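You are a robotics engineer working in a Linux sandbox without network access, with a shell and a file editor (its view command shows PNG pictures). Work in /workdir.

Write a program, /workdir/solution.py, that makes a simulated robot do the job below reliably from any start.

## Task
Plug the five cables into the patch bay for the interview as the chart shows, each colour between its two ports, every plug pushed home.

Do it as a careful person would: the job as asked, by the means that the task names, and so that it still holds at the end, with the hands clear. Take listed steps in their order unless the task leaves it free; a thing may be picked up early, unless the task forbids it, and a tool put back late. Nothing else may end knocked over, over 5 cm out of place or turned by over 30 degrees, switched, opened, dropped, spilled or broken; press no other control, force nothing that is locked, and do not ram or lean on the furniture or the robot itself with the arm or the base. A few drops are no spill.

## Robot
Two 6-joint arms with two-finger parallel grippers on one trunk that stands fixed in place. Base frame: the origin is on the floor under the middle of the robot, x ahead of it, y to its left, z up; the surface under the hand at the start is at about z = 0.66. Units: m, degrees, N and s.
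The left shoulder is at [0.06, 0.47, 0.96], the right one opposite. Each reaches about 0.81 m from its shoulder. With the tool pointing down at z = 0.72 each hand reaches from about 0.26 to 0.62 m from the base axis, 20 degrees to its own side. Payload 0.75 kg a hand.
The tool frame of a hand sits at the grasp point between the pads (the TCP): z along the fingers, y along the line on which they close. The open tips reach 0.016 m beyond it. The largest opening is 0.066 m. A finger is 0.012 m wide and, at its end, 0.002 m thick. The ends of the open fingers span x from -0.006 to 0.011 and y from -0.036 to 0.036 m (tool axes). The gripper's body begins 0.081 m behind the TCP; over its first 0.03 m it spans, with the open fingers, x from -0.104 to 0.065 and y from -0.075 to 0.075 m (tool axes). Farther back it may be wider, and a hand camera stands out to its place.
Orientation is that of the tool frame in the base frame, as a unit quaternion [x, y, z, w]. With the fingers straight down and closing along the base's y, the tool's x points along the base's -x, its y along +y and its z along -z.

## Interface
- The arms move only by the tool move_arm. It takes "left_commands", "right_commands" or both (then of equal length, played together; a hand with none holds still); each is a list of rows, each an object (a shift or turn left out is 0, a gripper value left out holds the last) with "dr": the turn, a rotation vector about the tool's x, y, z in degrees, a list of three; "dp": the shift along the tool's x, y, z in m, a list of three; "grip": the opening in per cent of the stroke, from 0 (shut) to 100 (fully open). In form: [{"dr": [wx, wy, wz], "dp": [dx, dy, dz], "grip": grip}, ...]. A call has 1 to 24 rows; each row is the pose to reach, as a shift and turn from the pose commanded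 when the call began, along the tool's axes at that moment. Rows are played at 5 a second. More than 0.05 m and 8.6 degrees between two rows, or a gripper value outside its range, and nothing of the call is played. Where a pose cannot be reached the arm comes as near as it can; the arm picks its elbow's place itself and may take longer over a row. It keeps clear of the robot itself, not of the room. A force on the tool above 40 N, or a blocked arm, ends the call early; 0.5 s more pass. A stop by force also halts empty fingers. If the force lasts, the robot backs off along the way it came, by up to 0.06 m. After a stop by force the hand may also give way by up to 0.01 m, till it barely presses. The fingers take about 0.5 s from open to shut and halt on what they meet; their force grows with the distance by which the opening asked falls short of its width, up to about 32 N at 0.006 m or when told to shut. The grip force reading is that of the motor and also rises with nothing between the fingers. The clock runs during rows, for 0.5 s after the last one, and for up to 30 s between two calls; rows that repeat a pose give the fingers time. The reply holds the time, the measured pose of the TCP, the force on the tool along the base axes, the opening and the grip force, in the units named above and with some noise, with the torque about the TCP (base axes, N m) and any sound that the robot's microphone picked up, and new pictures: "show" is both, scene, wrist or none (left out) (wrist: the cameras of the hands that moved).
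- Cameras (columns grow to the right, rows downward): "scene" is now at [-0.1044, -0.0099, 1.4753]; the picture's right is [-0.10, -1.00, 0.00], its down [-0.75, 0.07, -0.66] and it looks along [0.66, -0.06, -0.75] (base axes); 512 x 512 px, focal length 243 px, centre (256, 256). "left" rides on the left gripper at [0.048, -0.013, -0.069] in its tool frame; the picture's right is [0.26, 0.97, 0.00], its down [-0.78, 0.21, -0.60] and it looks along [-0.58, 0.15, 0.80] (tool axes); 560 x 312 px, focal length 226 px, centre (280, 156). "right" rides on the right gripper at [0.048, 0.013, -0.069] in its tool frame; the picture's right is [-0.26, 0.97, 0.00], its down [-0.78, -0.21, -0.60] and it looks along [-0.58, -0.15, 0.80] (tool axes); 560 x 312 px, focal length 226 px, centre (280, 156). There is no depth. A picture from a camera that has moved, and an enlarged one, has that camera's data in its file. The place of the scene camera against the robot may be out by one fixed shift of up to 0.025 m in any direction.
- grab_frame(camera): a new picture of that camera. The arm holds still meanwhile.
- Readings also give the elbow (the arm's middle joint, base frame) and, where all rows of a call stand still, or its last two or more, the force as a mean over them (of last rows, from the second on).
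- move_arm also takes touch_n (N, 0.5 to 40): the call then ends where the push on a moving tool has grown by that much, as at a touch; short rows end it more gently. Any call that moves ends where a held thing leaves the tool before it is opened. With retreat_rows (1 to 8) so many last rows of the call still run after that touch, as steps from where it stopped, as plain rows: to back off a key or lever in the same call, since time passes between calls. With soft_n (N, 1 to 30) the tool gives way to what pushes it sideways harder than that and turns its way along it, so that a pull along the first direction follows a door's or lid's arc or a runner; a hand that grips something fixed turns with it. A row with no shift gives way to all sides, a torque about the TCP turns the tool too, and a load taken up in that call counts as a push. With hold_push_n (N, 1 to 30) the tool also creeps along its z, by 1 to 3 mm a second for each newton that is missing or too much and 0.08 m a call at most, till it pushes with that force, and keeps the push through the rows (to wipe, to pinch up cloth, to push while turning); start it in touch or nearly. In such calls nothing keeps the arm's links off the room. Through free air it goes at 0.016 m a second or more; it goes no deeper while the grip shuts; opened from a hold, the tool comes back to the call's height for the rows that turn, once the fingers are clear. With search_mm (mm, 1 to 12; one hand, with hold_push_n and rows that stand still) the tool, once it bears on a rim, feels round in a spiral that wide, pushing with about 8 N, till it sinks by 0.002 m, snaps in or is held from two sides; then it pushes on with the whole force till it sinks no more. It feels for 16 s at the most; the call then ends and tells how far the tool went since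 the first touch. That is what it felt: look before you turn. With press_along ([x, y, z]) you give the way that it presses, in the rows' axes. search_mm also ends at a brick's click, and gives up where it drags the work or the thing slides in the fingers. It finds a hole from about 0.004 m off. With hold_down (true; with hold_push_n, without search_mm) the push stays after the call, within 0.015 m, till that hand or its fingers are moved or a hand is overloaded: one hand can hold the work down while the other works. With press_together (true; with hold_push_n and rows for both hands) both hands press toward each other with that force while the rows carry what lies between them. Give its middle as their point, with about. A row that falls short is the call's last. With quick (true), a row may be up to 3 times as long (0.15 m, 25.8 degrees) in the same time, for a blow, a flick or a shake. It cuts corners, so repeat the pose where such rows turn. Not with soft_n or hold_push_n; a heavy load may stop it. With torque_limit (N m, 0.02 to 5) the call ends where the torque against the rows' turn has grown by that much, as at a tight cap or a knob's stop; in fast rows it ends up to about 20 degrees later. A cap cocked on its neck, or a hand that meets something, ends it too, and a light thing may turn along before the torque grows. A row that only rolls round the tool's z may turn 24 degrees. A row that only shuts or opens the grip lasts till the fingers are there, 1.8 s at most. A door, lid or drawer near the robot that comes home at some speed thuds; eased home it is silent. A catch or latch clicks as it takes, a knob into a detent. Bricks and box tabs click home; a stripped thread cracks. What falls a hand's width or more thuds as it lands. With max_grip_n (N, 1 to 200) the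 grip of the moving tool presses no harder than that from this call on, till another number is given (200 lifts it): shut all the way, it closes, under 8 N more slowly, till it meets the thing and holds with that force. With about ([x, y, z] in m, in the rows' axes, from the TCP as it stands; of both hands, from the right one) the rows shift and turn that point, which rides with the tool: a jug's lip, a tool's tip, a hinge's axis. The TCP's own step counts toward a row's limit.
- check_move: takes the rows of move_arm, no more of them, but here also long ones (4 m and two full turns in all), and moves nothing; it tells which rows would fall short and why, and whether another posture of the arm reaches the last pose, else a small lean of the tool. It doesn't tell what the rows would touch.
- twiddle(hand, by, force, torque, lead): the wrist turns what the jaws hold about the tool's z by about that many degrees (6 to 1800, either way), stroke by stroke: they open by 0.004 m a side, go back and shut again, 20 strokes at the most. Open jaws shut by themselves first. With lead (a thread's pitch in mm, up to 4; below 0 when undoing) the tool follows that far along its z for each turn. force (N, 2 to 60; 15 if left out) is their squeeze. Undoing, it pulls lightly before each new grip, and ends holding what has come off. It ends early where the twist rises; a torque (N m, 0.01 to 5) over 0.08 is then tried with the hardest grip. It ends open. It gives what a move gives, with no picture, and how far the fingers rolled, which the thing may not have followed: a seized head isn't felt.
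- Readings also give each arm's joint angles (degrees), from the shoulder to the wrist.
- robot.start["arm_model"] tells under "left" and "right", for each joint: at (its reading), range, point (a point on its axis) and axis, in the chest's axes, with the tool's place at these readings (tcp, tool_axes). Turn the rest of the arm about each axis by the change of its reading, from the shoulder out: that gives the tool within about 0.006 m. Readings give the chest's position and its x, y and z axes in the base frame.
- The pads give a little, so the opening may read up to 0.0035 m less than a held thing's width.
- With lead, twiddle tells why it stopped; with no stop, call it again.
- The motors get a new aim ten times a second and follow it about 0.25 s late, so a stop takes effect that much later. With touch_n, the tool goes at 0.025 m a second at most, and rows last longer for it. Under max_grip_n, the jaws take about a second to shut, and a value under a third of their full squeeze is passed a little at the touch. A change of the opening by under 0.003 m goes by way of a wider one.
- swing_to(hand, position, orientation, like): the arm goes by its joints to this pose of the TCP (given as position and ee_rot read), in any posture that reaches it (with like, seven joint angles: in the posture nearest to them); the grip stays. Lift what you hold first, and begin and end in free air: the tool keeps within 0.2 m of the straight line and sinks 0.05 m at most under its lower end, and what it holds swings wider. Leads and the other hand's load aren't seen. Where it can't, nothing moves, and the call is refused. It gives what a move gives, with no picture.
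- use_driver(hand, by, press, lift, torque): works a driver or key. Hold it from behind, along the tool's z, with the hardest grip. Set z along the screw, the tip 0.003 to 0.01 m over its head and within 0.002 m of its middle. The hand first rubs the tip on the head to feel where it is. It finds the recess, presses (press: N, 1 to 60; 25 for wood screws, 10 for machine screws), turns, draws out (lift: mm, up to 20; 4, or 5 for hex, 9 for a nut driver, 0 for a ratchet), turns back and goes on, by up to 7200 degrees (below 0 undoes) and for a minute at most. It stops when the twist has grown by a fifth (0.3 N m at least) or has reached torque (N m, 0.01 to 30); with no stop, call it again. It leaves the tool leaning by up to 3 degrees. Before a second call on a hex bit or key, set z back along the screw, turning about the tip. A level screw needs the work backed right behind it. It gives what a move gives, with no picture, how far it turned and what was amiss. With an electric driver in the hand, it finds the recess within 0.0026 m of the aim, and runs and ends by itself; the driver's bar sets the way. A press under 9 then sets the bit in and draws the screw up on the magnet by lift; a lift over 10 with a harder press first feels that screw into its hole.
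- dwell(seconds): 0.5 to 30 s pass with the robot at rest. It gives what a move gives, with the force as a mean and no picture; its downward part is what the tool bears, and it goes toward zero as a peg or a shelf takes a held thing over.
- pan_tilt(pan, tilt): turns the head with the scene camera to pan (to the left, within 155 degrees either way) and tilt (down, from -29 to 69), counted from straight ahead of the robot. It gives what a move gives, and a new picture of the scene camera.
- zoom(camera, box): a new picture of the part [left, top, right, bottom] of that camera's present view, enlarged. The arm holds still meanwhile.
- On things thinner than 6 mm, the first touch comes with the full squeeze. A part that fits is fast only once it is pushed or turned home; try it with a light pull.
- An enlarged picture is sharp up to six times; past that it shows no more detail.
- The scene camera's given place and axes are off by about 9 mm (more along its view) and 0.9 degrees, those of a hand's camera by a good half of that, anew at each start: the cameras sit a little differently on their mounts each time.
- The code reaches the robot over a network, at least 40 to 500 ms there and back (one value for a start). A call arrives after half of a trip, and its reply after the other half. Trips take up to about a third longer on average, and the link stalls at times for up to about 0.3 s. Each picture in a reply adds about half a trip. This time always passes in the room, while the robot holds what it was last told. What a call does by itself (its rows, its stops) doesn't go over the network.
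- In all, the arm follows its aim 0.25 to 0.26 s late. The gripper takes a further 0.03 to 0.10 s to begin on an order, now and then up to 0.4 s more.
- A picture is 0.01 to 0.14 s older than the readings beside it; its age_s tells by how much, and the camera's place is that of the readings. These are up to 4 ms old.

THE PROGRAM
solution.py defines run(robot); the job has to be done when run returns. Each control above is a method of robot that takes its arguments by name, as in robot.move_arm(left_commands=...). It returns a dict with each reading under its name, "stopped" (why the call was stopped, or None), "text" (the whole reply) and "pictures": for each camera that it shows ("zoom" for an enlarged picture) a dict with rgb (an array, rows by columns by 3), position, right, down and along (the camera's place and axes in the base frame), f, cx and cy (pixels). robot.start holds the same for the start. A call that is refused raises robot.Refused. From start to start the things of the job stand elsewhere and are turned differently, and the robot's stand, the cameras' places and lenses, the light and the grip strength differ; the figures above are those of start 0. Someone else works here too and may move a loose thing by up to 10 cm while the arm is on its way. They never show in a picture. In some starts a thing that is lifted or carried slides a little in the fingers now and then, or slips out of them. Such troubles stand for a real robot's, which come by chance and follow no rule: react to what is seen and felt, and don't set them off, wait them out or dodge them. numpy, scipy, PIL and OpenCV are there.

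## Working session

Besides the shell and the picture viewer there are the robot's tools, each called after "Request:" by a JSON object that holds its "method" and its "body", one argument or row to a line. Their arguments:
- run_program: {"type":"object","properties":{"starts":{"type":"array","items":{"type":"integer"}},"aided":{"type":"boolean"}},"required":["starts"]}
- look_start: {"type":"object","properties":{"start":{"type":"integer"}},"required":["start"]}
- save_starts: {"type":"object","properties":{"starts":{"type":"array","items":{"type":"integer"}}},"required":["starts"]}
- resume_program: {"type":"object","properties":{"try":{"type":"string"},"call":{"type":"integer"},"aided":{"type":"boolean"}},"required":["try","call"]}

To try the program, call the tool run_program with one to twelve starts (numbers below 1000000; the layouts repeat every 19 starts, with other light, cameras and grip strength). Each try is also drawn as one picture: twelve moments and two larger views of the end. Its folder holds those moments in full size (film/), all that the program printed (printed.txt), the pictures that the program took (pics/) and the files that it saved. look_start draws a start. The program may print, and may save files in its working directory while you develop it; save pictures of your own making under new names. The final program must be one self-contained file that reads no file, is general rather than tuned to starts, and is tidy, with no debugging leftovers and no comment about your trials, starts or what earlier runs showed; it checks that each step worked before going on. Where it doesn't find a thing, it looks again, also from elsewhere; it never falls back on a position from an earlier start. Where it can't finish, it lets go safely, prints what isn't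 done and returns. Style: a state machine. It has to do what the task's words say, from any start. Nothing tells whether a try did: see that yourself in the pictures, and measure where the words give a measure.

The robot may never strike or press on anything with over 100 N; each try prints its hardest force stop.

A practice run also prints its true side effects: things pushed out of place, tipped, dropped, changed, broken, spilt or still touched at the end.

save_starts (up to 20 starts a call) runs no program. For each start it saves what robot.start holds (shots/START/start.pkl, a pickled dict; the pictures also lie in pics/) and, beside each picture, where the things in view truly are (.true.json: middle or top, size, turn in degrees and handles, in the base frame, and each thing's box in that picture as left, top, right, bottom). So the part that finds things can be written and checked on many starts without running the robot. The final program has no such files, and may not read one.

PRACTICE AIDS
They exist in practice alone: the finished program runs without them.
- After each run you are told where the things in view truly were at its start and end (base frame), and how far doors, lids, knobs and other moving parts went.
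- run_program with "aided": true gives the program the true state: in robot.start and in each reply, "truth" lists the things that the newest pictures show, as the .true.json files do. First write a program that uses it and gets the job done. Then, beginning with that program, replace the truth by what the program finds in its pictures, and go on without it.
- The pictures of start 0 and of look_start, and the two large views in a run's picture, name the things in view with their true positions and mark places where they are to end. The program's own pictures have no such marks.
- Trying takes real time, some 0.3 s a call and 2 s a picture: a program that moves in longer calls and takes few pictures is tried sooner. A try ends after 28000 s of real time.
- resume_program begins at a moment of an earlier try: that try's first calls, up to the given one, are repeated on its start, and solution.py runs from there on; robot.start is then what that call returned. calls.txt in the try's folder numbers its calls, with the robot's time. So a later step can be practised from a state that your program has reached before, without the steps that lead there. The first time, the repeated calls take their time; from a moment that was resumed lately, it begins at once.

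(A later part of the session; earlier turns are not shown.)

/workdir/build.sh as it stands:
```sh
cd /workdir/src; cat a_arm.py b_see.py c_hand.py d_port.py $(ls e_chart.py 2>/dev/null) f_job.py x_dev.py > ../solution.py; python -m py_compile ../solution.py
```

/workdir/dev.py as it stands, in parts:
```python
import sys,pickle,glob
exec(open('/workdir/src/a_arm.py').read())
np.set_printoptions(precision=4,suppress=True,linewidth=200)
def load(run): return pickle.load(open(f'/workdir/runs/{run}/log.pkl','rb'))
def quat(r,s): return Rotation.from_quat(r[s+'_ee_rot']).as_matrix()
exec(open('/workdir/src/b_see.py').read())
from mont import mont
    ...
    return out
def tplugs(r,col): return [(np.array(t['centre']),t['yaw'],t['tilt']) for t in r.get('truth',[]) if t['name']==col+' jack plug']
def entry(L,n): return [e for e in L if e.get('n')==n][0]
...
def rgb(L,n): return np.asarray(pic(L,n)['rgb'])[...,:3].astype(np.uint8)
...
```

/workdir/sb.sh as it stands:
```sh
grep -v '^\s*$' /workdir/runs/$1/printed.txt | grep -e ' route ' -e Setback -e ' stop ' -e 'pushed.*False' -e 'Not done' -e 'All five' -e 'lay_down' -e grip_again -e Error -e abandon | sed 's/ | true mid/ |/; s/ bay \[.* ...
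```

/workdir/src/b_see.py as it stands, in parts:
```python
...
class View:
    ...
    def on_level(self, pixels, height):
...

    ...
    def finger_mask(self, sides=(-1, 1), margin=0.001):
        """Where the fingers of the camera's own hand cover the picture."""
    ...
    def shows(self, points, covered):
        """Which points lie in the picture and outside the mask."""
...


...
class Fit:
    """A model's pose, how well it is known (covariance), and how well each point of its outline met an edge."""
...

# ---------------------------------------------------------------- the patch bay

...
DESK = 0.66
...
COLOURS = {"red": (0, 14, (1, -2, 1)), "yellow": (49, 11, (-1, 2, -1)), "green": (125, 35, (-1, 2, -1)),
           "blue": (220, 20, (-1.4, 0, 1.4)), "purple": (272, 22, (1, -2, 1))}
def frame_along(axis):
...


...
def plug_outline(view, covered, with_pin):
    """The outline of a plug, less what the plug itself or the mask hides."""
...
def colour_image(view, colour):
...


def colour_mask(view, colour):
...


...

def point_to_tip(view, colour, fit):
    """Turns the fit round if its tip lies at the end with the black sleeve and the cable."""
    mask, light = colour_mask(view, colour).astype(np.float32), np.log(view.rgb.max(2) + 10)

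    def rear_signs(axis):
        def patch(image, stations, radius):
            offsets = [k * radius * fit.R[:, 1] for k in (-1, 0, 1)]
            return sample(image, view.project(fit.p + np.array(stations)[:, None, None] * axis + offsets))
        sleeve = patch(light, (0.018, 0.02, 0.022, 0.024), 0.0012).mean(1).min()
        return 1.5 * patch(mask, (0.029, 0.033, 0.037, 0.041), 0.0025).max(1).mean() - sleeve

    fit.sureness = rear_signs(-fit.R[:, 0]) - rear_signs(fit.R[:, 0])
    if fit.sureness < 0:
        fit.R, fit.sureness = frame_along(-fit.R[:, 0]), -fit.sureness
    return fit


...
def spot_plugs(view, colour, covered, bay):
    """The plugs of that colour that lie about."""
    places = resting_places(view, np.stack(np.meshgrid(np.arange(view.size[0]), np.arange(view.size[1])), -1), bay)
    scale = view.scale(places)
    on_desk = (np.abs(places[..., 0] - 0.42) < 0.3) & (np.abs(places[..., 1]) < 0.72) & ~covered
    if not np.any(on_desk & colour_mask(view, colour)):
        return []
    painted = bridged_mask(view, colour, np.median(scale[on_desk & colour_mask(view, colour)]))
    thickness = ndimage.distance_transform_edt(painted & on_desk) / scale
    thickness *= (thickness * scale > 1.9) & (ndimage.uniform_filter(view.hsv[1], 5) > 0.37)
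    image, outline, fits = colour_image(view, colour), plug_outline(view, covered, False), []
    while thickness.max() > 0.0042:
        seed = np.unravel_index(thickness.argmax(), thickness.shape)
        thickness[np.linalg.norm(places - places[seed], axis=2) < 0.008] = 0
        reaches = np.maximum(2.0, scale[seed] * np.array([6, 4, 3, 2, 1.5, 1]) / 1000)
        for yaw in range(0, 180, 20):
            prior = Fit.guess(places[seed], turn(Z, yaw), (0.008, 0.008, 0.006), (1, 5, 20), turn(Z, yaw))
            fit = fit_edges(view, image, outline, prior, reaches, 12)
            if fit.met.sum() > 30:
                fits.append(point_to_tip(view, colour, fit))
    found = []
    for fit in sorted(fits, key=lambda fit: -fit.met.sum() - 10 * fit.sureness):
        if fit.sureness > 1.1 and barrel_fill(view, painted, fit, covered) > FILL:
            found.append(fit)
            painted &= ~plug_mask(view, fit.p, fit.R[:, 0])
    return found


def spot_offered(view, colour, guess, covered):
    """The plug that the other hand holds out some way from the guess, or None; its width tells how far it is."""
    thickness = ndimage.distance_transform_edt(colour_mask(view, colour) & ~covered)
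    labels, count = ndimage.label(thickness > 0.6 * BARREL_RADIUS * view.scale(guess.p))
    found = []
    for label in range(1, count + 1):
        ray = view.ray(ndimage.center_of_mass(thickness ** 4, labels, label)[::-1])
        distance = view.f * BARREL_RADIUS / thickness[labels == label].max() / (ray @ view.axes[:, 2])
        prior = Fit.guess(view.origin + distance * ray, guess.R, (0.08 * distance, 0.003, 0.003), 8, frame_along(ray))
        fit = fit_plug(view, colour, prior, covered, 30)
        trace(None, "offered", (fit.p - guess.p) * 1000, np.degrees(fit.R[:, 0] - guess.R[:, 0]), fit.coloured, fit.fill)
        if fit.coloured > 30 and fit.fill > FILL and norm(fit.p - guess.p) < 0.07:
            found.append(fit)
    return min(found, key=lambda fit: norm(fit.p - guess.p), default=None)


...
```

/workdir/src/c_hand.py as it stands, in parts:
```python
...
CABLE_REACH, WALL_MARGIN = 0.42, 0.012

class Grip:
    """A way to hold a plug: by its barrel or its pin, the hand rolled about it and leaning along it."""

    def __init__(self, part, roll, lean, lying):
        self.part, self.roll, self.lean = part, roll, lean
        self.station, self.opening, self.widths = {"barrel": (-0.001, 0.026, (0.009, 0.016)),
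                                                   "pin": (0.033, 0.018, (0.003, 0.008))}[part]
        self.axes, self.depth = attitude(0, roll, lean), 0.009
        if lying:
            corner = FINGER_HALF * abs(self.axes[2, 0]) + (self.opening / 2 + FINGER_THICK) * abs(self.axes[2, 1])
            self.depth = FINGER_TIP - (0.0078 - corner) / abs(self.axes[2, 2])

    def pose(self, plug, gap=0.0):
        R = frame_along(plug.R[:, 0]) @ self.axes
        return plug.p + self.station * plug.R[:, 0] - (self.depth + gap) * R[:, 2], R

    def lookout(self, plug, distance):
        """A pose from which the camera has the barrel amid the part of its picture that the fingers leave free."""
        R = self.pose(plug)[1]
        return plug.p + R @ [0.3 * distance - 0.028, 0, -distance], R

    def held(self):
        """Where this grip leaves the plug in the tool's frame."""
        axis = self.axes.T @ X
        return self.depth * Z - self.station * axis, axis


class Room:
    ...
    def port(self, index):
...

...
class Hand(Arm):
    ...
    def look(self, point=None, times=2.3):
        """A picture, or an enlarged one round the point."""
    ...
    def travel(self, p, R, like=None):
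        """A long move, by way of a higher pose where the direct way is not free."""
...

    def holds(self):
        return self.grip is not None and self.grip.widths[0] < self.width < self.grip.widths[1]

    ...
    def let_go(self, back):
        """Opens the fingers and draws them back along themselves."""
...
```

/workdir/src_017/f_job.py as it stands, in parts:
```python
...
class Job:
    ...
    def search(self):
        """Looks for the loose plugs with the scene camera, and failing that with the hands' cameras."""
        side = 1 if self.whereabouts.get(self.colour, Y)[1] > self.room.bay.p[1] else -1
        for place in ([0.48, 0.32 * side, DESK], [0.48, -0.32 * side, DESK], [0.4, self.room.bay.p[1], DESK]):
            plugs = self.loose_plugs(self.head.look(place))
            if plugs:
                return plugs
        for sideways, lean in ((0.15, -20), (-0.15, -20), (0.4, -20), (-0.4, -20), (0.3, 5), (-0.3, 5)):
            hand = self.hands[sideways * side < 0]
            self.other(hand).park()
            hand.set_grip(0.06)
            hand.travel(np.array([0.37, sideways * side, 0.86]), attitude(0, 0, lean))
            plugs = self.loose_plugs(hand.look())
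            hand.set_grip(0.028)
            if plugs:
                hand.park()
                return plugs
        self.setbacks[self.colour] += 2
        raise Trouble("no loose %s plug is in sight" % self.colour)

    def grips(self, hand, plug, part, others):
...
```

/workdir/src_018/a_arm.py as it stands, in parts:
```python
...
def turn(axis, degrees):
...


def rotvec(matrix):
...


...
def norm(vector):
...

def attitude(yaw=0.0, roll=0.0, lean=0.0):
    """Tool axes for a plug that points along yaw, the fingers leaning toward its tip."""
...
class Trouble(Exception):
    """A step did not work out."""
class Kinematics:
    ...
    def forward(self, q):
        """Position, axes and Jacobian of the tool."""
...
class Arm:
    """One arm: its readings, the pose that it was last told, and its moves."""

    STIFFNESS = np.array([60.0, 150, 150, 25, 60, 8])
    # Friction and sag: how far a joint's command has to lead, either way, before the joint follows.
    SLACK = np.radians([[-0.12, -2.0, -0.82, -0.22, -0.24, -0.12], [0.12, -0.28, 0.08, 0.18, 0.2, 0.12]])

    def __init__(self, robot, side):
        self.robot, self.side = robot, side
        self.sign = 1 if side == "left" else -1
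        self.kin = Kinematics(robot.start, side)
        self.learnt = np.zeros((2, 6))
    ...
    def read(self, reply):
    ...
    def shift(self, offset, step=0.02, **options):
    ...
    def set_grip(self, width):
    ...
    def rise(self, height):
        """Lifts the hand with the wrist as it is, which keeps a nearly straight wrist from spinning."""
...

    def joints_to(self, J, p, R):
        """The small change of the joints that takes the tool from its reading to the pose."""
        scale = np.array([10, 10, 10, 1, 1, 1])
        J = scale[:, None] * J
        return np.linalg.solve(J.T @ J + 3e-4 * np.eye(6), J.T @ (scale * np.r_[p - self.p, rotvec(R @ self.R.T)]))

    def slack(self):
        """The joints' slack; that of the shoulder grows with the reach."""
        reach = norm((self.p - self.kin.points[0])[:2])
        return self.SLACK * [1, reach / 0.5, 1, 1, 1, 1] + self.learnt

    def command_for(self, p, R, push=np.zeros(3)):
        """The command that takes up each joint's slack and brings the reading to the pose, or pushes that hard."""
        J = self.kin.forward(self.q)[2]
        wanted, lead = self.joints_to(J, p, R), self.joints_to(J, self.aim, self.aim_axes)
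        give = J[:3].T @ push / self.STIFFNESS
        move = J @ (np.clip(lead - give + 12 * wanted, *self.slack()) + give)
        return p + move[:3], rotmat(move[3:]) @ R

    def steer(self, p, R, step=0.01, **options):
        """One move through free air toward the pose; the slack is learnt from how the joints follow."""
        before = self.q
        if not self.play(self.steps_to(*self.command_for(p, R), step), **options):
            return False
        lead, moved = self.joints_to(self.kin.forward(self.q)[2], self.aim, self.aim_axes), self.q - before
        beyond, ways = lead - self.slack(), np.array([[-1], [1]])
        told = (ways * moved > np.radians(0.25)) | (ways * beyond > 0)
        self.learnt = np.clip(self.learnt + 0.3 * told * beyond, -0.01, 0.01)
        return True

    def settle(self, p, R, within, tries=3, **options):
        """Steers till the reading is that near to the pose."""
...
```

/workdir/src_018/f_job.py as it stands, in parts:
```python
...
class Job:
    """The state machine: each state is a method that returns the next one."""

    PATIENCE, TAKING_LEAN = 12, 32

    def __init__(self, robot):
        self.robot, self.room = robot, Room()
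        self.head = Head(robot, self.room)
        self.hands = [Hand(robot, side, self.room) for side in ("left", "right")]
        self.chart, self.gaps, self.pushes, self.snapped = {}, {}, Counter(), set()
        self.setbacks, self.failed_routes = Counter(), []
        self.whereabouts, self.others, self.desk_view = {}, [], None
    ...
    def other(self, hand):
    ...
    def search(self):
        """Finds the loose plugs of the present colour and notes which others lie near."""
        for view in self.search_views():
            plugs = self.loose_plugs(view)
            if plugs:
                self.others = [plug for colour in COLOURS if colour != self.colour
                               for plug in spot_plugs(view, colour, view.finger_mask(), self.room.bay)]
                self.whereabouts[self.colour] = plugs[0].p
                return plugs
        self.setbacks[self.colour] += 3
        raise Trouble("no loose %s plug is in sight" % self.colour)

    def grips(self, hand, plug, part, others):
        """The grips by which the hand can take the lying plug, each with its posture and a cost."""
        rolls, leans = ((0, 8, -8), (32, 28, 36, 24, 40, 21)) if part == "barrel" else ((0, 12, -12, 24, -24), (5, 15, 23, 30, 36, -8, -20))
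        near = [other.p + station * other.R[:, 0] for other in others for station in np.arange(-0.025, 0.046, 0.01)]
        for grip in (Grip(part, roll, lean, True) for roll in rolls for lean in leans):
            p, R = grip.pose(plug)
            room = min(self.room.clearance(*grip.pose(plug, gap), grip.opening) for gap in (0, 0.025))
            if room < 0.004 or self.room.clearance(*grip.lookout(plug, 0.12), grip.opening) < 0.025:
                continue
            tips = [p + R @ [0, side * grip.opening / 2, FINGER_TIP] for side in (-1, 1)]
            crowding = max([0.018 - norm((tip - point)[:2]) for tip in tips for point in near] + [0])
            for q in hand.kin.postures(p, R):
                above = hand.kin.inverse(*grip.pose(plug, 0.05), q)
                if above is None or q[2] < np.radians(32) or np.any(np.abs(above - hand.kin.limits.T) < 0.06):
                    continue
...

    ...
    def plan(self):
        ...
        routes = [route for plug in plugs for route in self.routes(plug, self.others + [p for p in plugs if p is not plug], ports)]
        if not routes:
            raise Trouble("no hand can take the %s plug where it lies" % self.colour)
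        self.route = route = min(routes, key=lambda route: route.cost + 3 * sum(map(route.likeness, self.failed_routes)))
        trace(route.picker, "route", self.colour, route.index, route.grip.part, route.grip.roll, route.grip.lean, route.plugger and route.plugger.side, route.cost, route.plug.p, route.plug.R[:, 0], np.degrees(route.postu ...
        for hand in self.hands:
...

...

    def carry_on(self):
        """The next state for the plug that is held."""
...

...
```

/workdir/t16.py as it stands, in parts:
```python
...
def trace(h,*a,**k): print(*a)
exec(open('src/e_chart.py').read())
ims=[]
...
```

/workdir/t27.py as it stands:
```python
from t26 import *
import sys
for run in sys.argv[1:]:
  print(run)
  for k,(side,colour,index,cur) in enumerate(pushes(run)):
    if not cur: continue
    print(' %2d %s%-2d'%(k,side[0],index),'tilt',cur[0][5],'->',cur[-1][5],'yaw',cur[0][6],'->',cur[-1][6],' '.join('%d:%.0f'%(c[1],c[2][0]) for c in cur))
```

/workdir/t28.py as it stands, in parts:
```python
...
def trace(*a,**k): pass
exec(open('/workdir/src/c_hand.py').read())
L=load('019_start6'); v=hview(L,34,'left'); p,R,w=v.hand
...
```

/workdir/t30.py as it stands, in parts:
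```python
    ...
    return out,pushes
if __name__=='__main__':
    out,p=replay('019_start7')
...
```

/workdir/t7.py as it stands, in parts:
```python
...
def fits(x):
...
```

```bash
cd /workdir && python - <<'E'
s=open('src/a_arm.py').read()
old=s[s.index('    def joints_to(self, J, p, R):'):s.index('    def slack(self):')]
new='''    def posed(self, change):
        """The reading that a change of the joints would bring, and the Jacobian there."""
        (p0, R0, _), (p, R, J) = self.kin.forward(self.q), self.kin.forward(self.q + change)
        return self.p + p - p0, R @ R0.T @ self.R, J

    def joints_to(self, p, R):
        """The small change of the joints that takes the tool from its reading to the pose."""
        scale, change = np.array([10, 10, 10, 1, 1, 1]), np.zeros(6)
        for _ in range(3):
            here, axes, J = self.posed(change)
            J, error = scale[:, None] * J, scale * np.r_[p - here, rotvec(R @ axes.T)]
            change += np.linalg.solve(J.T @ J + 3e-4 * np.eye(6), J.T @ error - 3e-4 * change)
        return change

'''
s=s.replace(old,new)
old=s[s.index('        J = self.kin.forward(self.q)[2]\n        wanted, lead'):s.index('    def steer(')]
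new='''        wanted, lead = self.joints_to(p, R), self.joints_to(self.aim, self.aim_axes)
        give = self.kin.forward(self.q)[2][:3].T @ push / self.STIFFNESS
        there, axes, _ = self.posed(np.clip(lead - give + 12 * wanted, *self.slack()) + give)
        return p + there - self.p, axes @ self.R.T @ R

'''
s=s.replace(old,new)
s=s.replace("self.joints_to(self.kin.forward(self.q)[2], self.aim, self.aim_axes), self.q - before","self.joints_to(self.aim, self.aim_axes), self.q - before")
s=s.replace("np.array([60.0, 150, 150, 25, 60, 8])","np.array([70.0, 150, 150, 25, 70, 8])")
open('src/a_arm.py','w').write(s)

s=open('src/b_see.py').read()
s=s.replace('''def point_to_tip(view, colour, fit):
    """Turns the fit round if its tip lies at the end with the black sleeve and the cable."""
    mask, light = colour_mask(view, colour).astype(np.float32), np.log(view.rgb.max(2) + 10)

    def rear_signs(axis):''','''def point_to_tip(view, mask, fit):
    """Turns the fit round if its tip lies at the end with the black sleeve and the cable, which the mask shows."""
    def rear_signs(axis):''')
s=s.replace("sleeve = patch(light, (0.018, 0.02, 0.022, 0.024), 0.0012).mean(1).min()","sleeve = np.log(patch(view.hsv[2], (0.018, 0.02, 0.022, 0.024), 0.0012) + 10).mean(1).min()")
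s=s.replace("    image, outline, fits = colour_image(view, colour), plug_outline(view, covered, False), []\n","    image, outline, fits = colour_image(view, colour), plug_outline(view, covered, False), []\n    cable = colour_mask(view, colour).astype(np.float32)\n")
s=s.replace("""            if fit.met.sum() > 30:
                fits.append(point_to_tip(view, colour, fit))""","""            if fit.met.sum() > 33:
                fits.append(point_to_tip(view, cable, fit))""")
s=s.replace("if fit.sureness > 1.1 and","if fit.sureness > 1.15 and")
open('src/b_see.py','w').write(s)
E
python t29.py
```

```text
good 391 bad 6 false 1 miss 1 381 s
good pct [[46.     1.     1.49   0.46 ]
 [50.8    1.     1.918  0.46 ]
 [59.     1.     2.22   0.49 ]
 [75.     1.     2.5    0.68 ]]
bad 68 018_start2 488 green [ 0.54  -0.456  0.669] 58 1 2.35 0.45 48
bad 69 018_start2 505 green [ 0.543 -0.458  0.666] 66 1 2.35 0.46 35
bad 82 018_start4 653 purple [ 0.574 -0.311  0.748] 89 1 2.3 0.48 -22
bad 83 018_start4 670 purple [ 0.571 -0.31   0.751] 89 1 2.26 0.48 -22
bad 84 018_start4 687 purple [ 0.569 -0.309  0.753] 90 1 2.16 0.48 -24
bad 92 018_start5 422 green [ 0.495 -0.428  0.667] 71 1 2.45 0.47 86
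false 102 019_start6 168 blue [0.543 0.307 0.669] 57 1 1.74 0.71
miss 102 019_start6 168 blue [0.55, 0.316, 0.672]
```

```bash
cd /workdir && ls shots | tr '\n' ' '; ls shots/6 shots/6/pics; cat > t31.py <<'E'
import sys,pickle,json,glob
src=''.join(open('/workdir/src/'+f).read() for f in ('a_arm.py','b_see.py','c_hand.py','d_port.py','e_chart.py','f_job.py')); exec(src)
def trace(*a,**k): pass
def things(k):
    T=[]
    for f in glob.glob(f'shots/{k}/pics/*scene*.true.json'):
        j=json.load(open(f)); T+= j if isinstance(j,list) else j.get('things',j.get('truth'))
    return T
if __name__=='__main__':
  for k in range(19):
    st=pickle.load(open(f'shots/{k}/start.pkl','rb')); T=things(k)
    class Rb: start=st
    job=Job(Rb); b=[t for t in T if t['name']=='patch bay'][0]['centre']
    job.room.bay=Fit(np.array([b[0]-0.08,b[1],0.705]),np.eye(3),None); job.room.wall=b[0]+0.12-WALL_MARGIN
    out=[]
    for t in sorted([t for t in T if 'jack plug' in t['name']],key=lambda t:-t['centre'][1]):
        R=turn(Z,(t['yaw']+180)%180-90); plug=Fit(np.array(t['centre'])-0.01*R[:,0],R,None)
        h=job.hands[int(plug.p[1]<b[1])]
        c=[min([g[2] for g in job.grips(h,plug,part,[])],default=99) for part in ('barrel','pin')]
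        out.append('%.0f:%.1f/%.1f'%(1000*(abs(plug.p[1]-b[1])-0.23),*c))
    print(k,'%.3f %.2f'%(b[0]-0.08,b[1]),'x%.2f'%plug.p[0],' '.join(out).replace('99.0','-'))
E
python t31.py
```

```text
0 1 10 11 12 13 14 15 16 17 18 2 3 4 5 6 7 8 9 shots/6:
pics
start.pkl

shots/6/pics:
000_left.json
000_left.png
000_left.true.json
000_right.json
000_right.png
000_right.true.json
000_scene.json
000_scene.png
000_scene.true.json
0 0.485 -0.11 x0.54 279:0.2/0.0 239:0.3/0.0 201:0.4/0.0 162:0.5/0.0 124:0.5/0.0 84:1.2/1.1 120:0.3/1.2 160:0.2/1.1 198:0.3/0.8 238:0.4/0.6
1 0.485 -0.11 x0.56 271:0.4/1.0 231:0.5/1.0 193:0.5/1.0 153:0.5/1.0 115:0.4/1.0 75:2.6/2.0 109:0.4/1.7
2 0.485 -0.11 x0.51 258:0.2/0.5 218:0.3/0.5 180:0.4/0.5 141:0.5/0.5 103:0.6/0.0 63:2.9/2.2 122:0.3/0.5 162:0.3/0.3 199:0.2/0.0 239:0.3/0.0
3 0.485 -0.11 x0.61 288:0.2/0.0 248:0.3/0.0 211:0.4/0.0 171:0.5/0.0 134:0.5/0.0 94:0.5/0.0 96:0.8/3.9 136:0.6/5.0 173:1.1/5.8 213:0.8/6.0
4 0.485 -0.11 x0.49 293:0.2/0.0 253:0.3/0.0 215:0.4/0.0 176:0.5/0.0 138:0.5/0.0 98:0.4/0.0 72:1.2/1.1 112:0.0/0.0 150:0.0/0.0 190:0.1/0.0
5 0.435 -0.11 x0.49 278:0.0/0.7 239:0.1/0.5 201:0.1/0.5 162:0.2/0.3 124:0.3/0.0 84:0.6/1.1 100:0.3/1.7 140:0.1/1.6 178:0.0/0.8 218:0.1/0.5
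6 0.435 -0.06 x0.55 210:0.3/4.0 172:0.4/3.9 132:0.5/3.4 94:0.5/2.8 54:-/5.8 116:0.3/2.6 156:0.2/3.4 193:0.3/3.7 233:0.4/4.3
7 0.435 -0.11 x0.44 250:0.1/0.0 210:0.2/0.0 172:0.3/0.0 132:0.4/0.0 94:0.5/0.0 54:-/2.2 106:0.2/0.0 145:0.1/0.0 182:0.0/0.0 222:0.0/0.0
8 0.485 -0.11 x0.57 297:0.3/1.0 257:0.4/1.0 219:0.5/1.0 179:0.5/1.0 141:0.4/1.2 101:0.3/1.5 62:-/3.7 102:0.6/2.6 140:0.6/2.6
9 0.435 -0.06 x0.47 254:0.1/0.0 214:0.2/0.0 176:0.2/0.0 136:0.3/0.0 98:0.4/0.0 58:-/2.3 80:0.7/1.1 120:0.1/0.0 158:0.0/0.0 198:0.0/0.0
10 0.485 -0.11 x0.54 294:0.3/0.0 254:0.4/0.0 217:0.5/0.0 177:0.5/0.1 140:0.4/0.6 100:0.9/0.6 63:2.8/2.8 102:0.3/0.5 139:0.4/0.5 179:0.5/0.8
11 0.435 -0.01 x0.53 289:0.0/0.0 249:0.0/0.0 211:0.1/0.0 171:0.1/0.0 133:0.2/0.0 93:0.4/0.2 186:0.4/2.6 226:0.3/1.8
12 0.435 -0.11 x0.45 241:0.2/0.0 201:0.2/0.0 163:0.3/0.0 123:0.4/0.0 85:0.9/1.1 45:-/3.4 111:0.1/0.0 151:0.1/0.0 188:0.0/0.0 228:0.1/0.0
13 0.435 -0.01 x0.54 284:0.0/0.0 244:0.1/0.0 207:0.1/0.0 167:0.2/0.0 129:0.3/0.2 89:0.9/1.0 139:0.3/3.9
14 0.485 -0.11 x0.54 276:0.2/0.0 236:0.3/0.0 199:0.3/0.0 159:0.4/0.0 122:0.4/0.0 82:0.5/1.1 87:0.8/1.3 127:0.3/0.5 165:0.3/0.5 205:0.4/0.5
15 0.485 -0.11 x0.59 247:0.6/2.6 208:0.6/2.6 171:0.6/1.7 131:0.5/1.0 94:0.4/1.1 55:-/3.5 59:-/5.7 99:0.6/4.2 137:0.7/3.9
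16 0.485 -0.11 x0.51 307:0.4/1.0 267:0.5/1.0 229:0.6/1.4 189:0.5/1.5 151:0.4/1.5 111:0.3/1.5 146:0.3/0.3 184:0.2/0.0 223:0.2/0.0
17 0.485 -0.11 x0.55 238:0.2/0.0 198:0.3/0.0 160:0.4/0.0 120:0.5/0.0 82:0.7/1.1 42:2.2/4.0 70:3.1/2.8 110:0.3/1.0 148:0.2/1.1 188:0.3/0.9
18 0.435 -0.11 x0.49 251:0.4/2.9 211:0.5/2.9 173:0.6/2.3 133:0.5/2.1 95:0.4/2.0 55:-/6.9 77:0.8/1.7 117:0.1/0.5 154:0.1/0.5 194:0.2/0.6
```

```bash
cd /workdir && python - <<'E'
s=open('src/b_see.py').read()
s=s.replace('''def spot_offered(view''','''def spot_cable(view, colour):
    """Places on the desk where the cable of that colour runs straight, each with its direction either way."""
    places = view.on_level(np.argwhere(colour_mask(view, colour) & ~view.finger_mask())[:, ::-1], DESK + 0.008)
    places = places[(np.abs(places[:, 0] - 0.42) < 0.25) & (np.abs(places[:, 1]) < 0.72)]
    found, left = [], np.ones(len(places), bool)
    while left.any():
        gaps = np.linalg.norm(places - places[left.argmax()], axis=1)
        left &= gaps > 0.01
        near = places[gaps < 0.015]
        _, spread, ways = np.linalg.svd(near - near.mean(0), full_matrices=False)
        if len(near) > 15 and spread[1] < 0.35 * spread[0]:
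            found += [Fit(near.mean(0), frame_along(sign * ways[0]), None) for sign in (1, -1)]
    return found


def spot_offered(view''')
open('src/b_see.py','w').write(s)

s=open('src/c_hand.py').read()
old=s[s.index('class Grip:'):s.index('        self.axes, self.depth = attitude(0, roll, lean), 0.009')]
new='''class Grip:
    """A way to hold a plug: by its barrel, its pin or its cable, the hand rolled about it and leaning along it."""

    # For each part: where it is gripped, the opening before and the widths after, and the rolls and leans worth trying.
    PARTS = {"barrel": (-0.001, 0.026, (0.009, 0.016), (0, 8, -8), (32, 28, 36, 24, 40, 21)),
             "pin": (0.033, 0.018, (0.003, 0.008), (0, 12, -12, 24, -24), (5, 15, 23, 30, 36, -8, -20)),
             "cable": (0.0, 0.022, (0.0, 0.011), (0,), (5, 18, -10, 30))}

    def __init__(self, part, roll, lean, lying):
        self.part, self.roll, self.lean = part, roll, lean
        self.station, self.opening, self.widths = self.PARTS[part][:3]
'''
s=s.replace(old,new)
s=s.replace('''    def holds(self):''','''    def pinch_cable(self, colour, spot, grip):
        """Comes down over the cable, looking again on the way, till the fingertips touch, and shuts them."""
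        for gap, within in ((0.035, 0.045), (0.02, 0.015)):
            seen = [found for found in spot_cable(self.look(), colour) if found.R[:, 0] @ spot.R[:, 0] > 0.85]
            seen = min(seen, key=lambda found: norm(found.p - spot.p), default=None)
            trace(self, "cable", None if seen is None else (seen.p - spot.p) * 1000)
            if seen is None or norm(seen.p - spot.p) > within:
                raise Trouble("the %s cable is not where it was" % colour)
            spot = Fit(spot.p + seen.R[:, 1] * ((seen.p - spot.p) @ seen.R[:, 1]), spot.R, None)
            self.settle(*grip.pose(spot, gap), 0.003, 2, touch_n=15)
        self.steer(*grip.pose(spot, -0.02), step=0.005, touch_n=9)
        self.set_grip(0.0)
        trace(self, "pinched", self.width, self.p, self.force)
        if self.width > grip.widths[1]:
            raise Trouble("the fingers did not close on the %s cable" % colour)

    def holds(self):''')
open('src/c_hand.py','w').write(s)

s=open('src/f_job.py').read()
s=s.replace('''        rolls, leans = ((0, 8, -8), (32, 28, 36, 24, 40, 21)) if part == "barrel" else ((0, 12, -12, 24, -24), (5, 15, 23, 30, 36, -8, -20))
        near = [other.p + station * other.R[:, 0] for other in others for station in np.arange(-0.025, 0.046, 0.01)]
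''','''        rolls, leans = Grip.PARTS[part][3:]
        near = np.array([other.p + station * other.R[:, 0] for other in others for station in np.arange(-0.025, 0.046, 0.01)] + [-X])
''')
s=s.replace('''            crowding = max([0.018 - norm((tip - point)[:2]) for tip in tips for point in near] + [0])
''','''            crowding = max(0, 0.018 - min(np.linalg.norm((near - tip)[:, :2], axis=1).min() for tip in tips))
''')
s=s.replace('''        self.setbacks[self.colour] += 3
        raise Trouble("no loose %s plug is in sight" % self.colour)
''','''        self.setbacks[self.colour] += 2
        return []
''')
old=s[s.index('        if not routes:\n'):s.index('        trace(route.picker, "route"')]
new='''        self.route = route = min(routes, key=lambda route: route.cost + 3 * sum(map(route.likeness, self.failed_routes)), default=None)
        if route is None or sum(norm(failed.plug.p - route.plug.p) < 0.015 for failed in self.failed_routes) > 2:
            return self.tug
'''
s=s.replace(old,new)
s=s.replace('''    def carry_on(self):''','''    def tug(self):
        """Where the plug cannot be taken, pulls it out into the open by its cable."""
        plug, self.failed_routes = self.whereabouts.get(self.colour, self.room.bay.p), []
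        view = self.head.look([0.42, plug[1], DESK])
        others = [spot for colour in COLOURS if colour != self.colour for spot in spot_cable(view, colour)]
        seats = [self.room.port(index) for index in self.room.filled if self.chart[index] == self.colour]
        spots = [spot for spot in spot_cable(view, self.colour) if all(norm(spot.p - seat) > 0.15 for seat in seats)]
        ways = [(cost + 25 * norm(spot.p - plug), hand, spot, grip, posture) for spot in spots for hand in self.hands
                for grip, posture, cost in self.grips(hand, spot, "cable", others)]
        if not ways:
            raise Trouble("no hand can take the %s plug or its cable" % self.colour)
        _, hand, spot, grip, posture = min(ways, key=lambda way: way[0])
        outward = np.sign(plug[1] - self.room.bay.p[1]) * (1 if abs(plug[1]) < 0.45 else -2)
        pull = np.array([np.clip(self.room.bay.p[0] - 0.09 - plug[0], -0.11, 0.08), 0.04 * outward, 0])
        trace(hand, "route tug", self.colour, plug, spot.p, grip.lean, pull, np.degrees(posture))
        hand.set_grip(grip.opening)
        hand.travel(*grip.pose(spot, 0.07), posture)
        hand.pinch_cable(self.colour, spot, grip)
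        hand.rise(0.03)
        hand.shift(pull, touch_n=18)
        hand.shift(-0.015 * Z)
        hand.let_go(0.06)
        self.setbacks[self.colour] += 1
        return self.inspect

    def carry_on(self):''')
s=s.replace("PATIENCE, TAKING_LEAN = 12, 32","PATIENCE, TAKING_LEAN = 16, 32")
open('src/f_job.py','w').write(s)
E
sh build.sh && echo ok
```

```text
ok
```

Request:
{"method": "run_program", "body": {
  "starts": [6,15],
  "aided": true
}}

```text
start 6: the program ran to its end; ended at 1480 s after 1006 calls; force stops 0; side effects: none; picture: runs/020_start6/film.png
truly, at the start (base frame, m): red patch cable middle [0.412, 0.405, 0.667]; red jack plug middle [0.558, 0.38, 0.671], turned -92.0 degrees; blue patch cable middle [0.41, 0.327, 0.667]; blue jack plug middle [0.557, 0.342, 0.671], turned -92.0 degrees; blue jack plug middle [0.555, 0.302, 0.671], turned -92.0 degrees; yellow patch cable middle [0.407, 0.249, 0.667]; yellow jack plug middle [0.554, 0.264, 0.671], turned -92.0 degrees; yellow jack plug middle [0.553, 0.224, 0.671], turned -92.0 degrees; green patch cable middle [0.406, -0.438, 0.667]; green jack plug middle [0.55, -0.405, 0.671], turned -85.0 degrees; green jack plug middle [0.554, -0.445, 0.671], turned -85.0 degrees; purple patch cable middle [0.413, -0.516, 0.667]; purple jack plug middle [0.557, -0.482, 0.671], turned -85.0 degrees; purple jack plug middle [0.561, -0.522, 0.671], turned -85.0 degrees; patch bay middle [0.515, -0.06, 0.704], turned -90.0 degrees; wide cable tray middle [0.446, 0.326, 0.666], turned -92.0 degrees
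truly, at the end (base frame, m): red patch cable middle [0.272, 0.012, 0.684]; red jack plug middle [0.43, -0.042, 0.705], turned -90.0 degrees; red jack plug middle [0.344, 0.135, 0.668], turned -48.0 degrees; blue patch cable middle [0.266, 0.043, 0.683]; blue jack plug middle [0.429, -0.006, 0.705], turned -91.0 degrees; yellow patch cable middle [0.331, -0.081, 0.69]; yellow jack plug middle [0.43, 0.03, 0.705], turned -90.0 degrees; yellow jack plug middle [0.43, -0.186, 0.705], turned -85.0 degrees; green patch cable middle [0.315, -0.041, 0.693]; green jack plug middle [0.43, 0.066, 0.705], turned 91.0 degrees; green jack plug middle [0.43, -0.15, 0.705], turned -90.0 degrees; purple patch cable middle [0.375, -0.094, 0.711]; purple jack plug middle [0.43, 0.102, 0.705], turned 91.0 degrees; purple jack plug middle [0.43, -0.222, 0.705], turned -91.0 degrees; narrow cable tray middle [0.447, -0.474, 0.666], turned -85.0 degrees; wide cable tray middle [0.446, 0.326, 0.666], turned -92.0 degrees

start 15: the program ran to its end; ended at 916 s after 689 calls; force stops 0; side effects: none; picture: runs/020_start15/film.png
truly, at the start (base frame, m): red patch cable middle [0.438, 0.374, 0.667]; red jack plug middle [0.586, 0.365, 0.671], turned -102.0 degrees; red jack plug middle [0.578, 0.326, 0.671], turned -102.0 degrees; blue patch cable middle [0.423, 0.298, 0.667]; blue jack plug middle [0.57, 0.289, 0.671], turned -102.0 degrees; blue jack plug middle [0.562, 0.249, 0.671], turned -102.0 degrees; yellow patch cable middle [0.407, 0.222, 0.667]; yellow jack plug middle [0.555, 0.212, 0.671], turned -102.0 degrees; yellow jack plug middle [0.547, 0.173, 0.671], turned -102.0 degrees; green patch cable middle [0.451, -0.427, 0.667]; green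 jack plug middle [0.596, -0.398, 0.671], turned -87.0 degrees; green jack plug middle [0.599, -0.438, 0.671], turned -87.0 degrees; purple patch cable middle [0.456, -0.505, 0.667]; purple jack plug middle [0.601, -0.476, 0.671], turned -87.0 degrees; patch bay middle [0.565, -0.11, 0.704], turned -90.0 degrees; wide cable tray middle [0.458, 0.291, 0.666], turned -102.0 degrees
truly, at the end (base frame, m): red patch cable middle [0.345, -0.118, 0.687]; red jack plug middle [0.482, -0.092, 0.705], turned 91.0 degrees; red jack plug middle [0.483, -0.164, 0.705], turned 94.0 degrees; blue patch cable middle [0.348, -0.11, 0.681]; blue jack plug middle [0.481, -0.057, 0.705], turned -89.0 degrees; blue jack plug middle [0.482, -0.128, 0.705], turned -89.0 degrees; yellow patch cable middle [0.386, -0.132, 0.68]; yellow jack plug middle [0.481, -0.021, 0.705], turned -89.0 degrees; yellow jack plug middle [0.483, -0.236, 0.705], turned -92.0 degrees; green patch cable middle [0.382, -0.083, 0.688]; green jack plug middle [0.48, 0.015, 0.705], turned 91.0 degrees; green jack plug middle [0.483, -0.2, 0.705], turned -90.0 degrees; purple patch cable middle [0.434, -0.149, 0.709]; purple jack plug middle [0.48, 0.051, 0.705], turned 91.0 degrees; purple jack plug middle [0.484, -0.272, 0.705], turned -90.0 degrees; narrow cable tray middle [0.49, -0.464, 0.666], turned -87.0 degrees
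```

```bash
cd /workdir && python t27.py 020_start6 020_start15 | cut -c1-130; sh sb.sh 020_start6 | uniq -c | cut -c5-; sh sb.sh 020_start15 | grep -v 'stop the force on the tool changed'
```

```text
020_start6
  0 l3  tilt 1 -> 0 yaw 0.0 -> 0.0 0:0 0:4 0:7 0:9 0:10 1:11 1:11 3:14 3:17 4:17 6:18 6:18 8:19 10:19 12:27 12:30
  1 r9  tilt -1 -> 1 yaw -4.0 -> 7.0 0:-0 0:2 0:4 0:6 0:9 0:10 1:12 1:12 3:16 4:18 4:18 6:20 6:20 8:24 8:26 8:28 8:29
  2 l4  tilt 0 -> 1 yaw 0.0 -> -1.0 0:-0 0:1 1:2 3:8 3:10 3:14 3:17 4:18 6:19 6:19 8:20 10:25 10:27 10:28 12:29
  3 l5  tilt 0 -> 1 yaw 0.0 -> -1.0 0:-1 0:2 0:3 1:6 1:9 1:10 3:10 3:11 3:13 3:16 4:17 6:18 6:18 8:19 8:20 10:20 12:26 12:28
  4 r8  tilt 0 -> 1 yaw 0.0 -> -1.0 0:1 0:3 0:7 0:8 0:10 0:13 0:14 0:16 4:18 4:18 6:20 8:22 8:23 8:23 10:27 10:29
  5 r2  tilt 1 -> 0 yaw 2.0 -> 1.0 0:1 0:2 1:3 3:3 3:7 3:12 3:14 3:18 4:18 6:19 6:19 8:22 8:23 10:26 10:26 12:29 12:31
  6 r10 tilt 0 -> 0 yaw 0.0 -> -1.0 0:0 0:2 0:2 1:5 1:9 1:12 1:15 4:18 4:19 6:20 6:22 6:23 6:23 8:26 8:28 8:30
  7 r1  tilt 1 -> 1 yaw 5.0 -> 3.0 0:1 0:2 0:3 1:3 3:6 3:9 3:11 3:12 3:14 3:15 4:17 4:17 6:18 8:19 8:20 10:25 10:28 10:30
020_start15
  0 l3  tilt 1 -> 0 yaw 0.0 -> -1.0 0:0 0:1 1:2 3:5 3:8 3:10 3:12 3:15 3:16 4:17 6:18 8:18 10:18 12:18 14:19 14:20 16:27 16:29
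  1 r9  tilt 1 -> -1 yaw -22.0 -> 58.0 0:1 0:2 1:6 1:9 1:10 1:11 3:12 3:14 3:16 4:18 4:18 6:18 8:19 10:20 12:21 12:21 14:24 14:30 
  2 l4  tilt 1 -> 2 yaw 0.0 -> 0.0 0:-0 0:2 0:2 1:6 1:9 1:11 1:11 3:14 3:16 4:17 6:17 8:18 10:18 12:19 14:19 16:21
  3 r4  tilt 1 -> -1 yaw -2.0 -> 1.0 4:21 6:22 8:24 8:25 10:27 10:29
  4 r6  tilt 1 -> -1 yaw 2.0 -> 0.0 0:1 0:2 1:5 1:10 1:12 1:12 3:15 3:17 4:18 4:18 6:19 8:19 10:20 12:26 12:30
  5 r5  tilt 1 -> -1 yaw 2.0 -> -1.0 0:0 0:2 0:2 1:2 3:7 3:11 3:14 3:18 4:19 6:20 6:20 8:20 10:26 10:28 10:30
  6 r7  tilt 1 -> -1 yaw 7.0 -> -9.0 0:-0 0:1 1:3 1:7 1:10 1:11 3:12 3:12 3:12 4:12 6:18 6:19 6:20 8:23 8:24 8:26 8:27 8:28 10:31
  7 r8  tilt 1 -> 0 yaw 0.0 -> 0.0 0:0 0:1 1:2 3:7 3:11 3:13 3:16 4:17 6:19 6:19 8:19 10:24 10:26 10:29
  8 l2  tilt 1 -> -1 yaw -4.0 -> 2.0 0:-0 0:1 1:1 3:2 3:7 3:11 3:14 3:16 4:17 6:18 6:18 8:18 10:22 10:24 10:25 12:29
  9 r10 tilt 0 -> -1 yaw 0.0 -> 0.0 0:1 0:4 0:6 0:8 0:10 0:11 1:13 1:15 1:16 4:17 6:17 8:18 10:18 12:19 14:26 14:30
 10 r1  tilt 1 -> -1 yaw 5.0 -> 1.0 0:1 0:3 0:5 0:7 0:9 0:9 1:10 3:10 3:10 4:11 6:13 6:14 6:16 6:17 6:17 8:19 8:20 10:23 10:24 10:
  1 20 #20 l yellow 3 barrel 0 32 left [0.548 0.256 [0.999 -0.023 -68.0 15.1
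  1 92 #70 l tug yellow [0.543 0.203 0.671] [0.393 0.170 0.668] 5 [-0.110 0.040 0.000] [43.9 39.5 100.0 -5.5 36.9 52.1]
  1 107 #77 l stop the force on the tool changed by as much as was asked; the commanded pose now li
  1 122 #87 l yellow 9 pin -12 5 right [0.438 0.223 [0.800 0.599 3.7 23.3
  3 Setback in hand_over: the right hand does not see the plug that is held out
  1 187 #133 - === lay_down 
  1 204 #142 r yellow 9 barrel 0 32 right [0.335 -0.026 [0.999 -0.034 -46.6 44.9
  1 215 #144 r stop out of reach
  1 Setback in pick: the right arm was stopped on its way
  1 225 #152 r yellow 9 barrel 0 21 right [0.336 -0.026 [0.999 -0.037 -27.6 44.6
  1 290 #202 l blue 4 barrel 0 36 left [0.548 0.334 [1.000 -0.008 53.6 -14.4
  1 365 #252 l blue 6 pin -12 30 right [0.530 0.258 [0.725 0.688 -54.2 31.0
  3 Setback in hand_over: the right hand does not see the plug that is held out
  1 434 #299 - === lay_down 
  1 438 #300 l stop out of reach
  1 439 #301 l stop out of reach
  1 Setback in lay_down: the left arm was stopped on its way
  1 439 #301 - === lay_down 
  1 441 #302 l stop out of reach
  1 442 #303 l stop out of reach
  1 Setback in lay_down: the left arm was stopped on its way
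  1 442 #303 - === lay_down 
  1 443 #304 l stop out of reach
  1 444 #305 l stop out of reach
  1 Setback in lay_down: the left arm was stopped on its way
  1 444 #305 - === abandon 
  1 498 #346 l tug blue [0.530 0.258 0.668] [0.292 0.012 0.668] 5 [-0.110 0.040 0.000] [64.4 48.0 81.5 -3.7 46.3 41.1]
  1 509 #353 l stop the force on the tool changed by as much as was asked; the commanded pose now li
  1 514 #356 l stop the force on the tool changed by as much as was asked; the commanded pose now li
  1 522 #363 l red 5 barrel 0 40 left [0.554 0.414 [0.995 0.024 28.3 -12.0
  1 604 #418 l red 7 pin 0 -8 right [0.448 0.228 [0.575 0.814 16.3 49.6
  3 Setback in hand_over: the right hand does not see the plug that is held out
  1 670 #464 - === lay_down 
  1 687 #474 l red 7 pin 0 5 right [0.346 0.103 [0.976 0.216 -6.4 43.4
  3 Setback in hand_over: the right hand does not see the plug that is held out
  1 758 #520 - === lay_down 
  1 772 #529 r green 8 barrel 0 40 right [0.554 -0.454 [0.992 0.110 -12.3 -15.2
  1 846 #579 r green 2 barrel 0 24 right [0.529 -0.410 [0.795 -0.606 -41.6 28.4
  1 932 #633 r purple 10 barrel 0 40 right [0.564 -0.533 [0.996 0.069 -34.7 -15.9
  1 1005 #682 r purple 1 barrel 0 32 right [0.544 -0.444 [0.783 -0.622 -65.8 27.7
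  1 1093 #737 l red 7 pin -12 5 right [0.336 0.145 [0.972 0.235 10.1 21.4
  3 Setback in hand_over: the right hand does not see the plug that is held out
  1 1163 #783 - === lay_down 
  1 1179 #792 r red 7 barrel 0 32 right [0.310 0.078 [0.981 0.192 -38.6 49.9
  1 1194 #795 r stop out of reach
  1 1195 #796 r stop out of reach
  1 Setback in pick: the right arm was stopped on its way
  1 1203 #803 l red 7 pin 0 5 right [0.311 0.078 [0.982 0.187 -5.5 44.1
  1 Setback in pick: something is in the fingers' way to the red plug
  1 1230 #821 r red 7 barrel 0 28 right [0.310 0.078 [0.980 0.201 -32.1 50.7
  1 1244 #824 r stop out of reach
  1 Setback in pick: the right arm was stopped on its way
  1 1254 #833 l tug red [0.310 0.078 0.671] [0.279 0.071 0.668] 5 [0.041 0.040 0.000] [64.0 41.8 95.0 -7.2 42.4 89.2]
  1 1270 #840 l stop the force on the tool changed by as much as was asked; the commanded pose now li
  1 1325 #883 l tug blue [0.530 0.258 0.668] [0.297 0.019 0.668] 5 [-0.110 0.040 0.000] [63.5 47.4 82.9 -3.4 45.4 37.1]
  1 1336 #890 l stop the force on the tool changed by as much as was asked; the commanded pose now li
  1 1342 #893 l stop the force on the tool changed by as much as was asked; the commanded pose now li
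  1 1390 #933 l tug blue [0.530 0.258 0.668] [0.301 0.029 0.668] 5 [-0.110 0.040 0.000] [62.6 46.4 85.1 -3.5 44.3 37.9]
  1 1402 #940 l stop the force on the tool changed by as much as was asked; the commanded pose now li
  1 1407 #943 l stop the force on the tool changed by as much as was asked; the commanded pose now li
  1 1455 #983 l tug blue [0.530 0.258 0.668] [0.296 0.039 0.668] 5 [-0.110 0.040 0.000] [62.6 44.8 88.5 -3.6 42.4 37.3]
  1 1467 #990 l stop the force on the tool changed by as much as was asked; the commanded pose now li
  1 1472 #993 l stop the force on the tool changed by as much as was asked; the commanded pose now li
  1 Not done: the red plug at TRACK 2, the blue plug at TRACK 1
18 #20 l yellow 3 barrel 0 28 left [0.530 0.220 [0.983 -0.181 -38.8 14.6
103 #78 l yellow 9 pin -12 5 right [0.515 0.180 [0.829 0.558 5.7 38.8
190 #148 l blue 4 barrel 0 24 left [0.547 0.298 [0.986 -0.141 -10.6 20.8
252 #193 l stop the arm was blocked; the commanded pose is now the measured one
253 #194 l pushed 21.07 False | [21.0 0.0 -1.0] yaw 0 tilt 2
261 #200 - === grip_again 
298 #230 l blue 6 pin 0 30 right [0.546 0.233 [0.684 0.729 -34.8 53.4
390 #299 l red 5 pin 12 36 right [0.560 0.374 [0.988 -0.143 -88.2 14.1
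488 #374 l red 7 pin 0 5 right [0.518 0.241 [0.611 0.791 -3.7 53.0
574 #444 r green 8 barrel 0 40 right [0.596 -0.434 [0.996 0.077 0.7 -12.0
643 #494 r tug green [0.592 -0.382 0.669] [0.441 -0.351 0.668] 5 [-0.110 -0.040 0.000] [18.7 33.5 113.6 -4.3 28.5 21.1]
674 #511 r green 2 pin 0 5 left [0.461 -0.414 [0.727 -0.686 -5.1 36.5
766 #580 r purple 10 barrel 0 40 right [0.602 -0.511 [0.997 0.054 -32.5 -10.7
838 #633 r purple 1 barrel 8 36 right [0.606 -0.450 [0.866 -0.500 89.7 -16.9
All five cables are plugged in as the chart shows.
```

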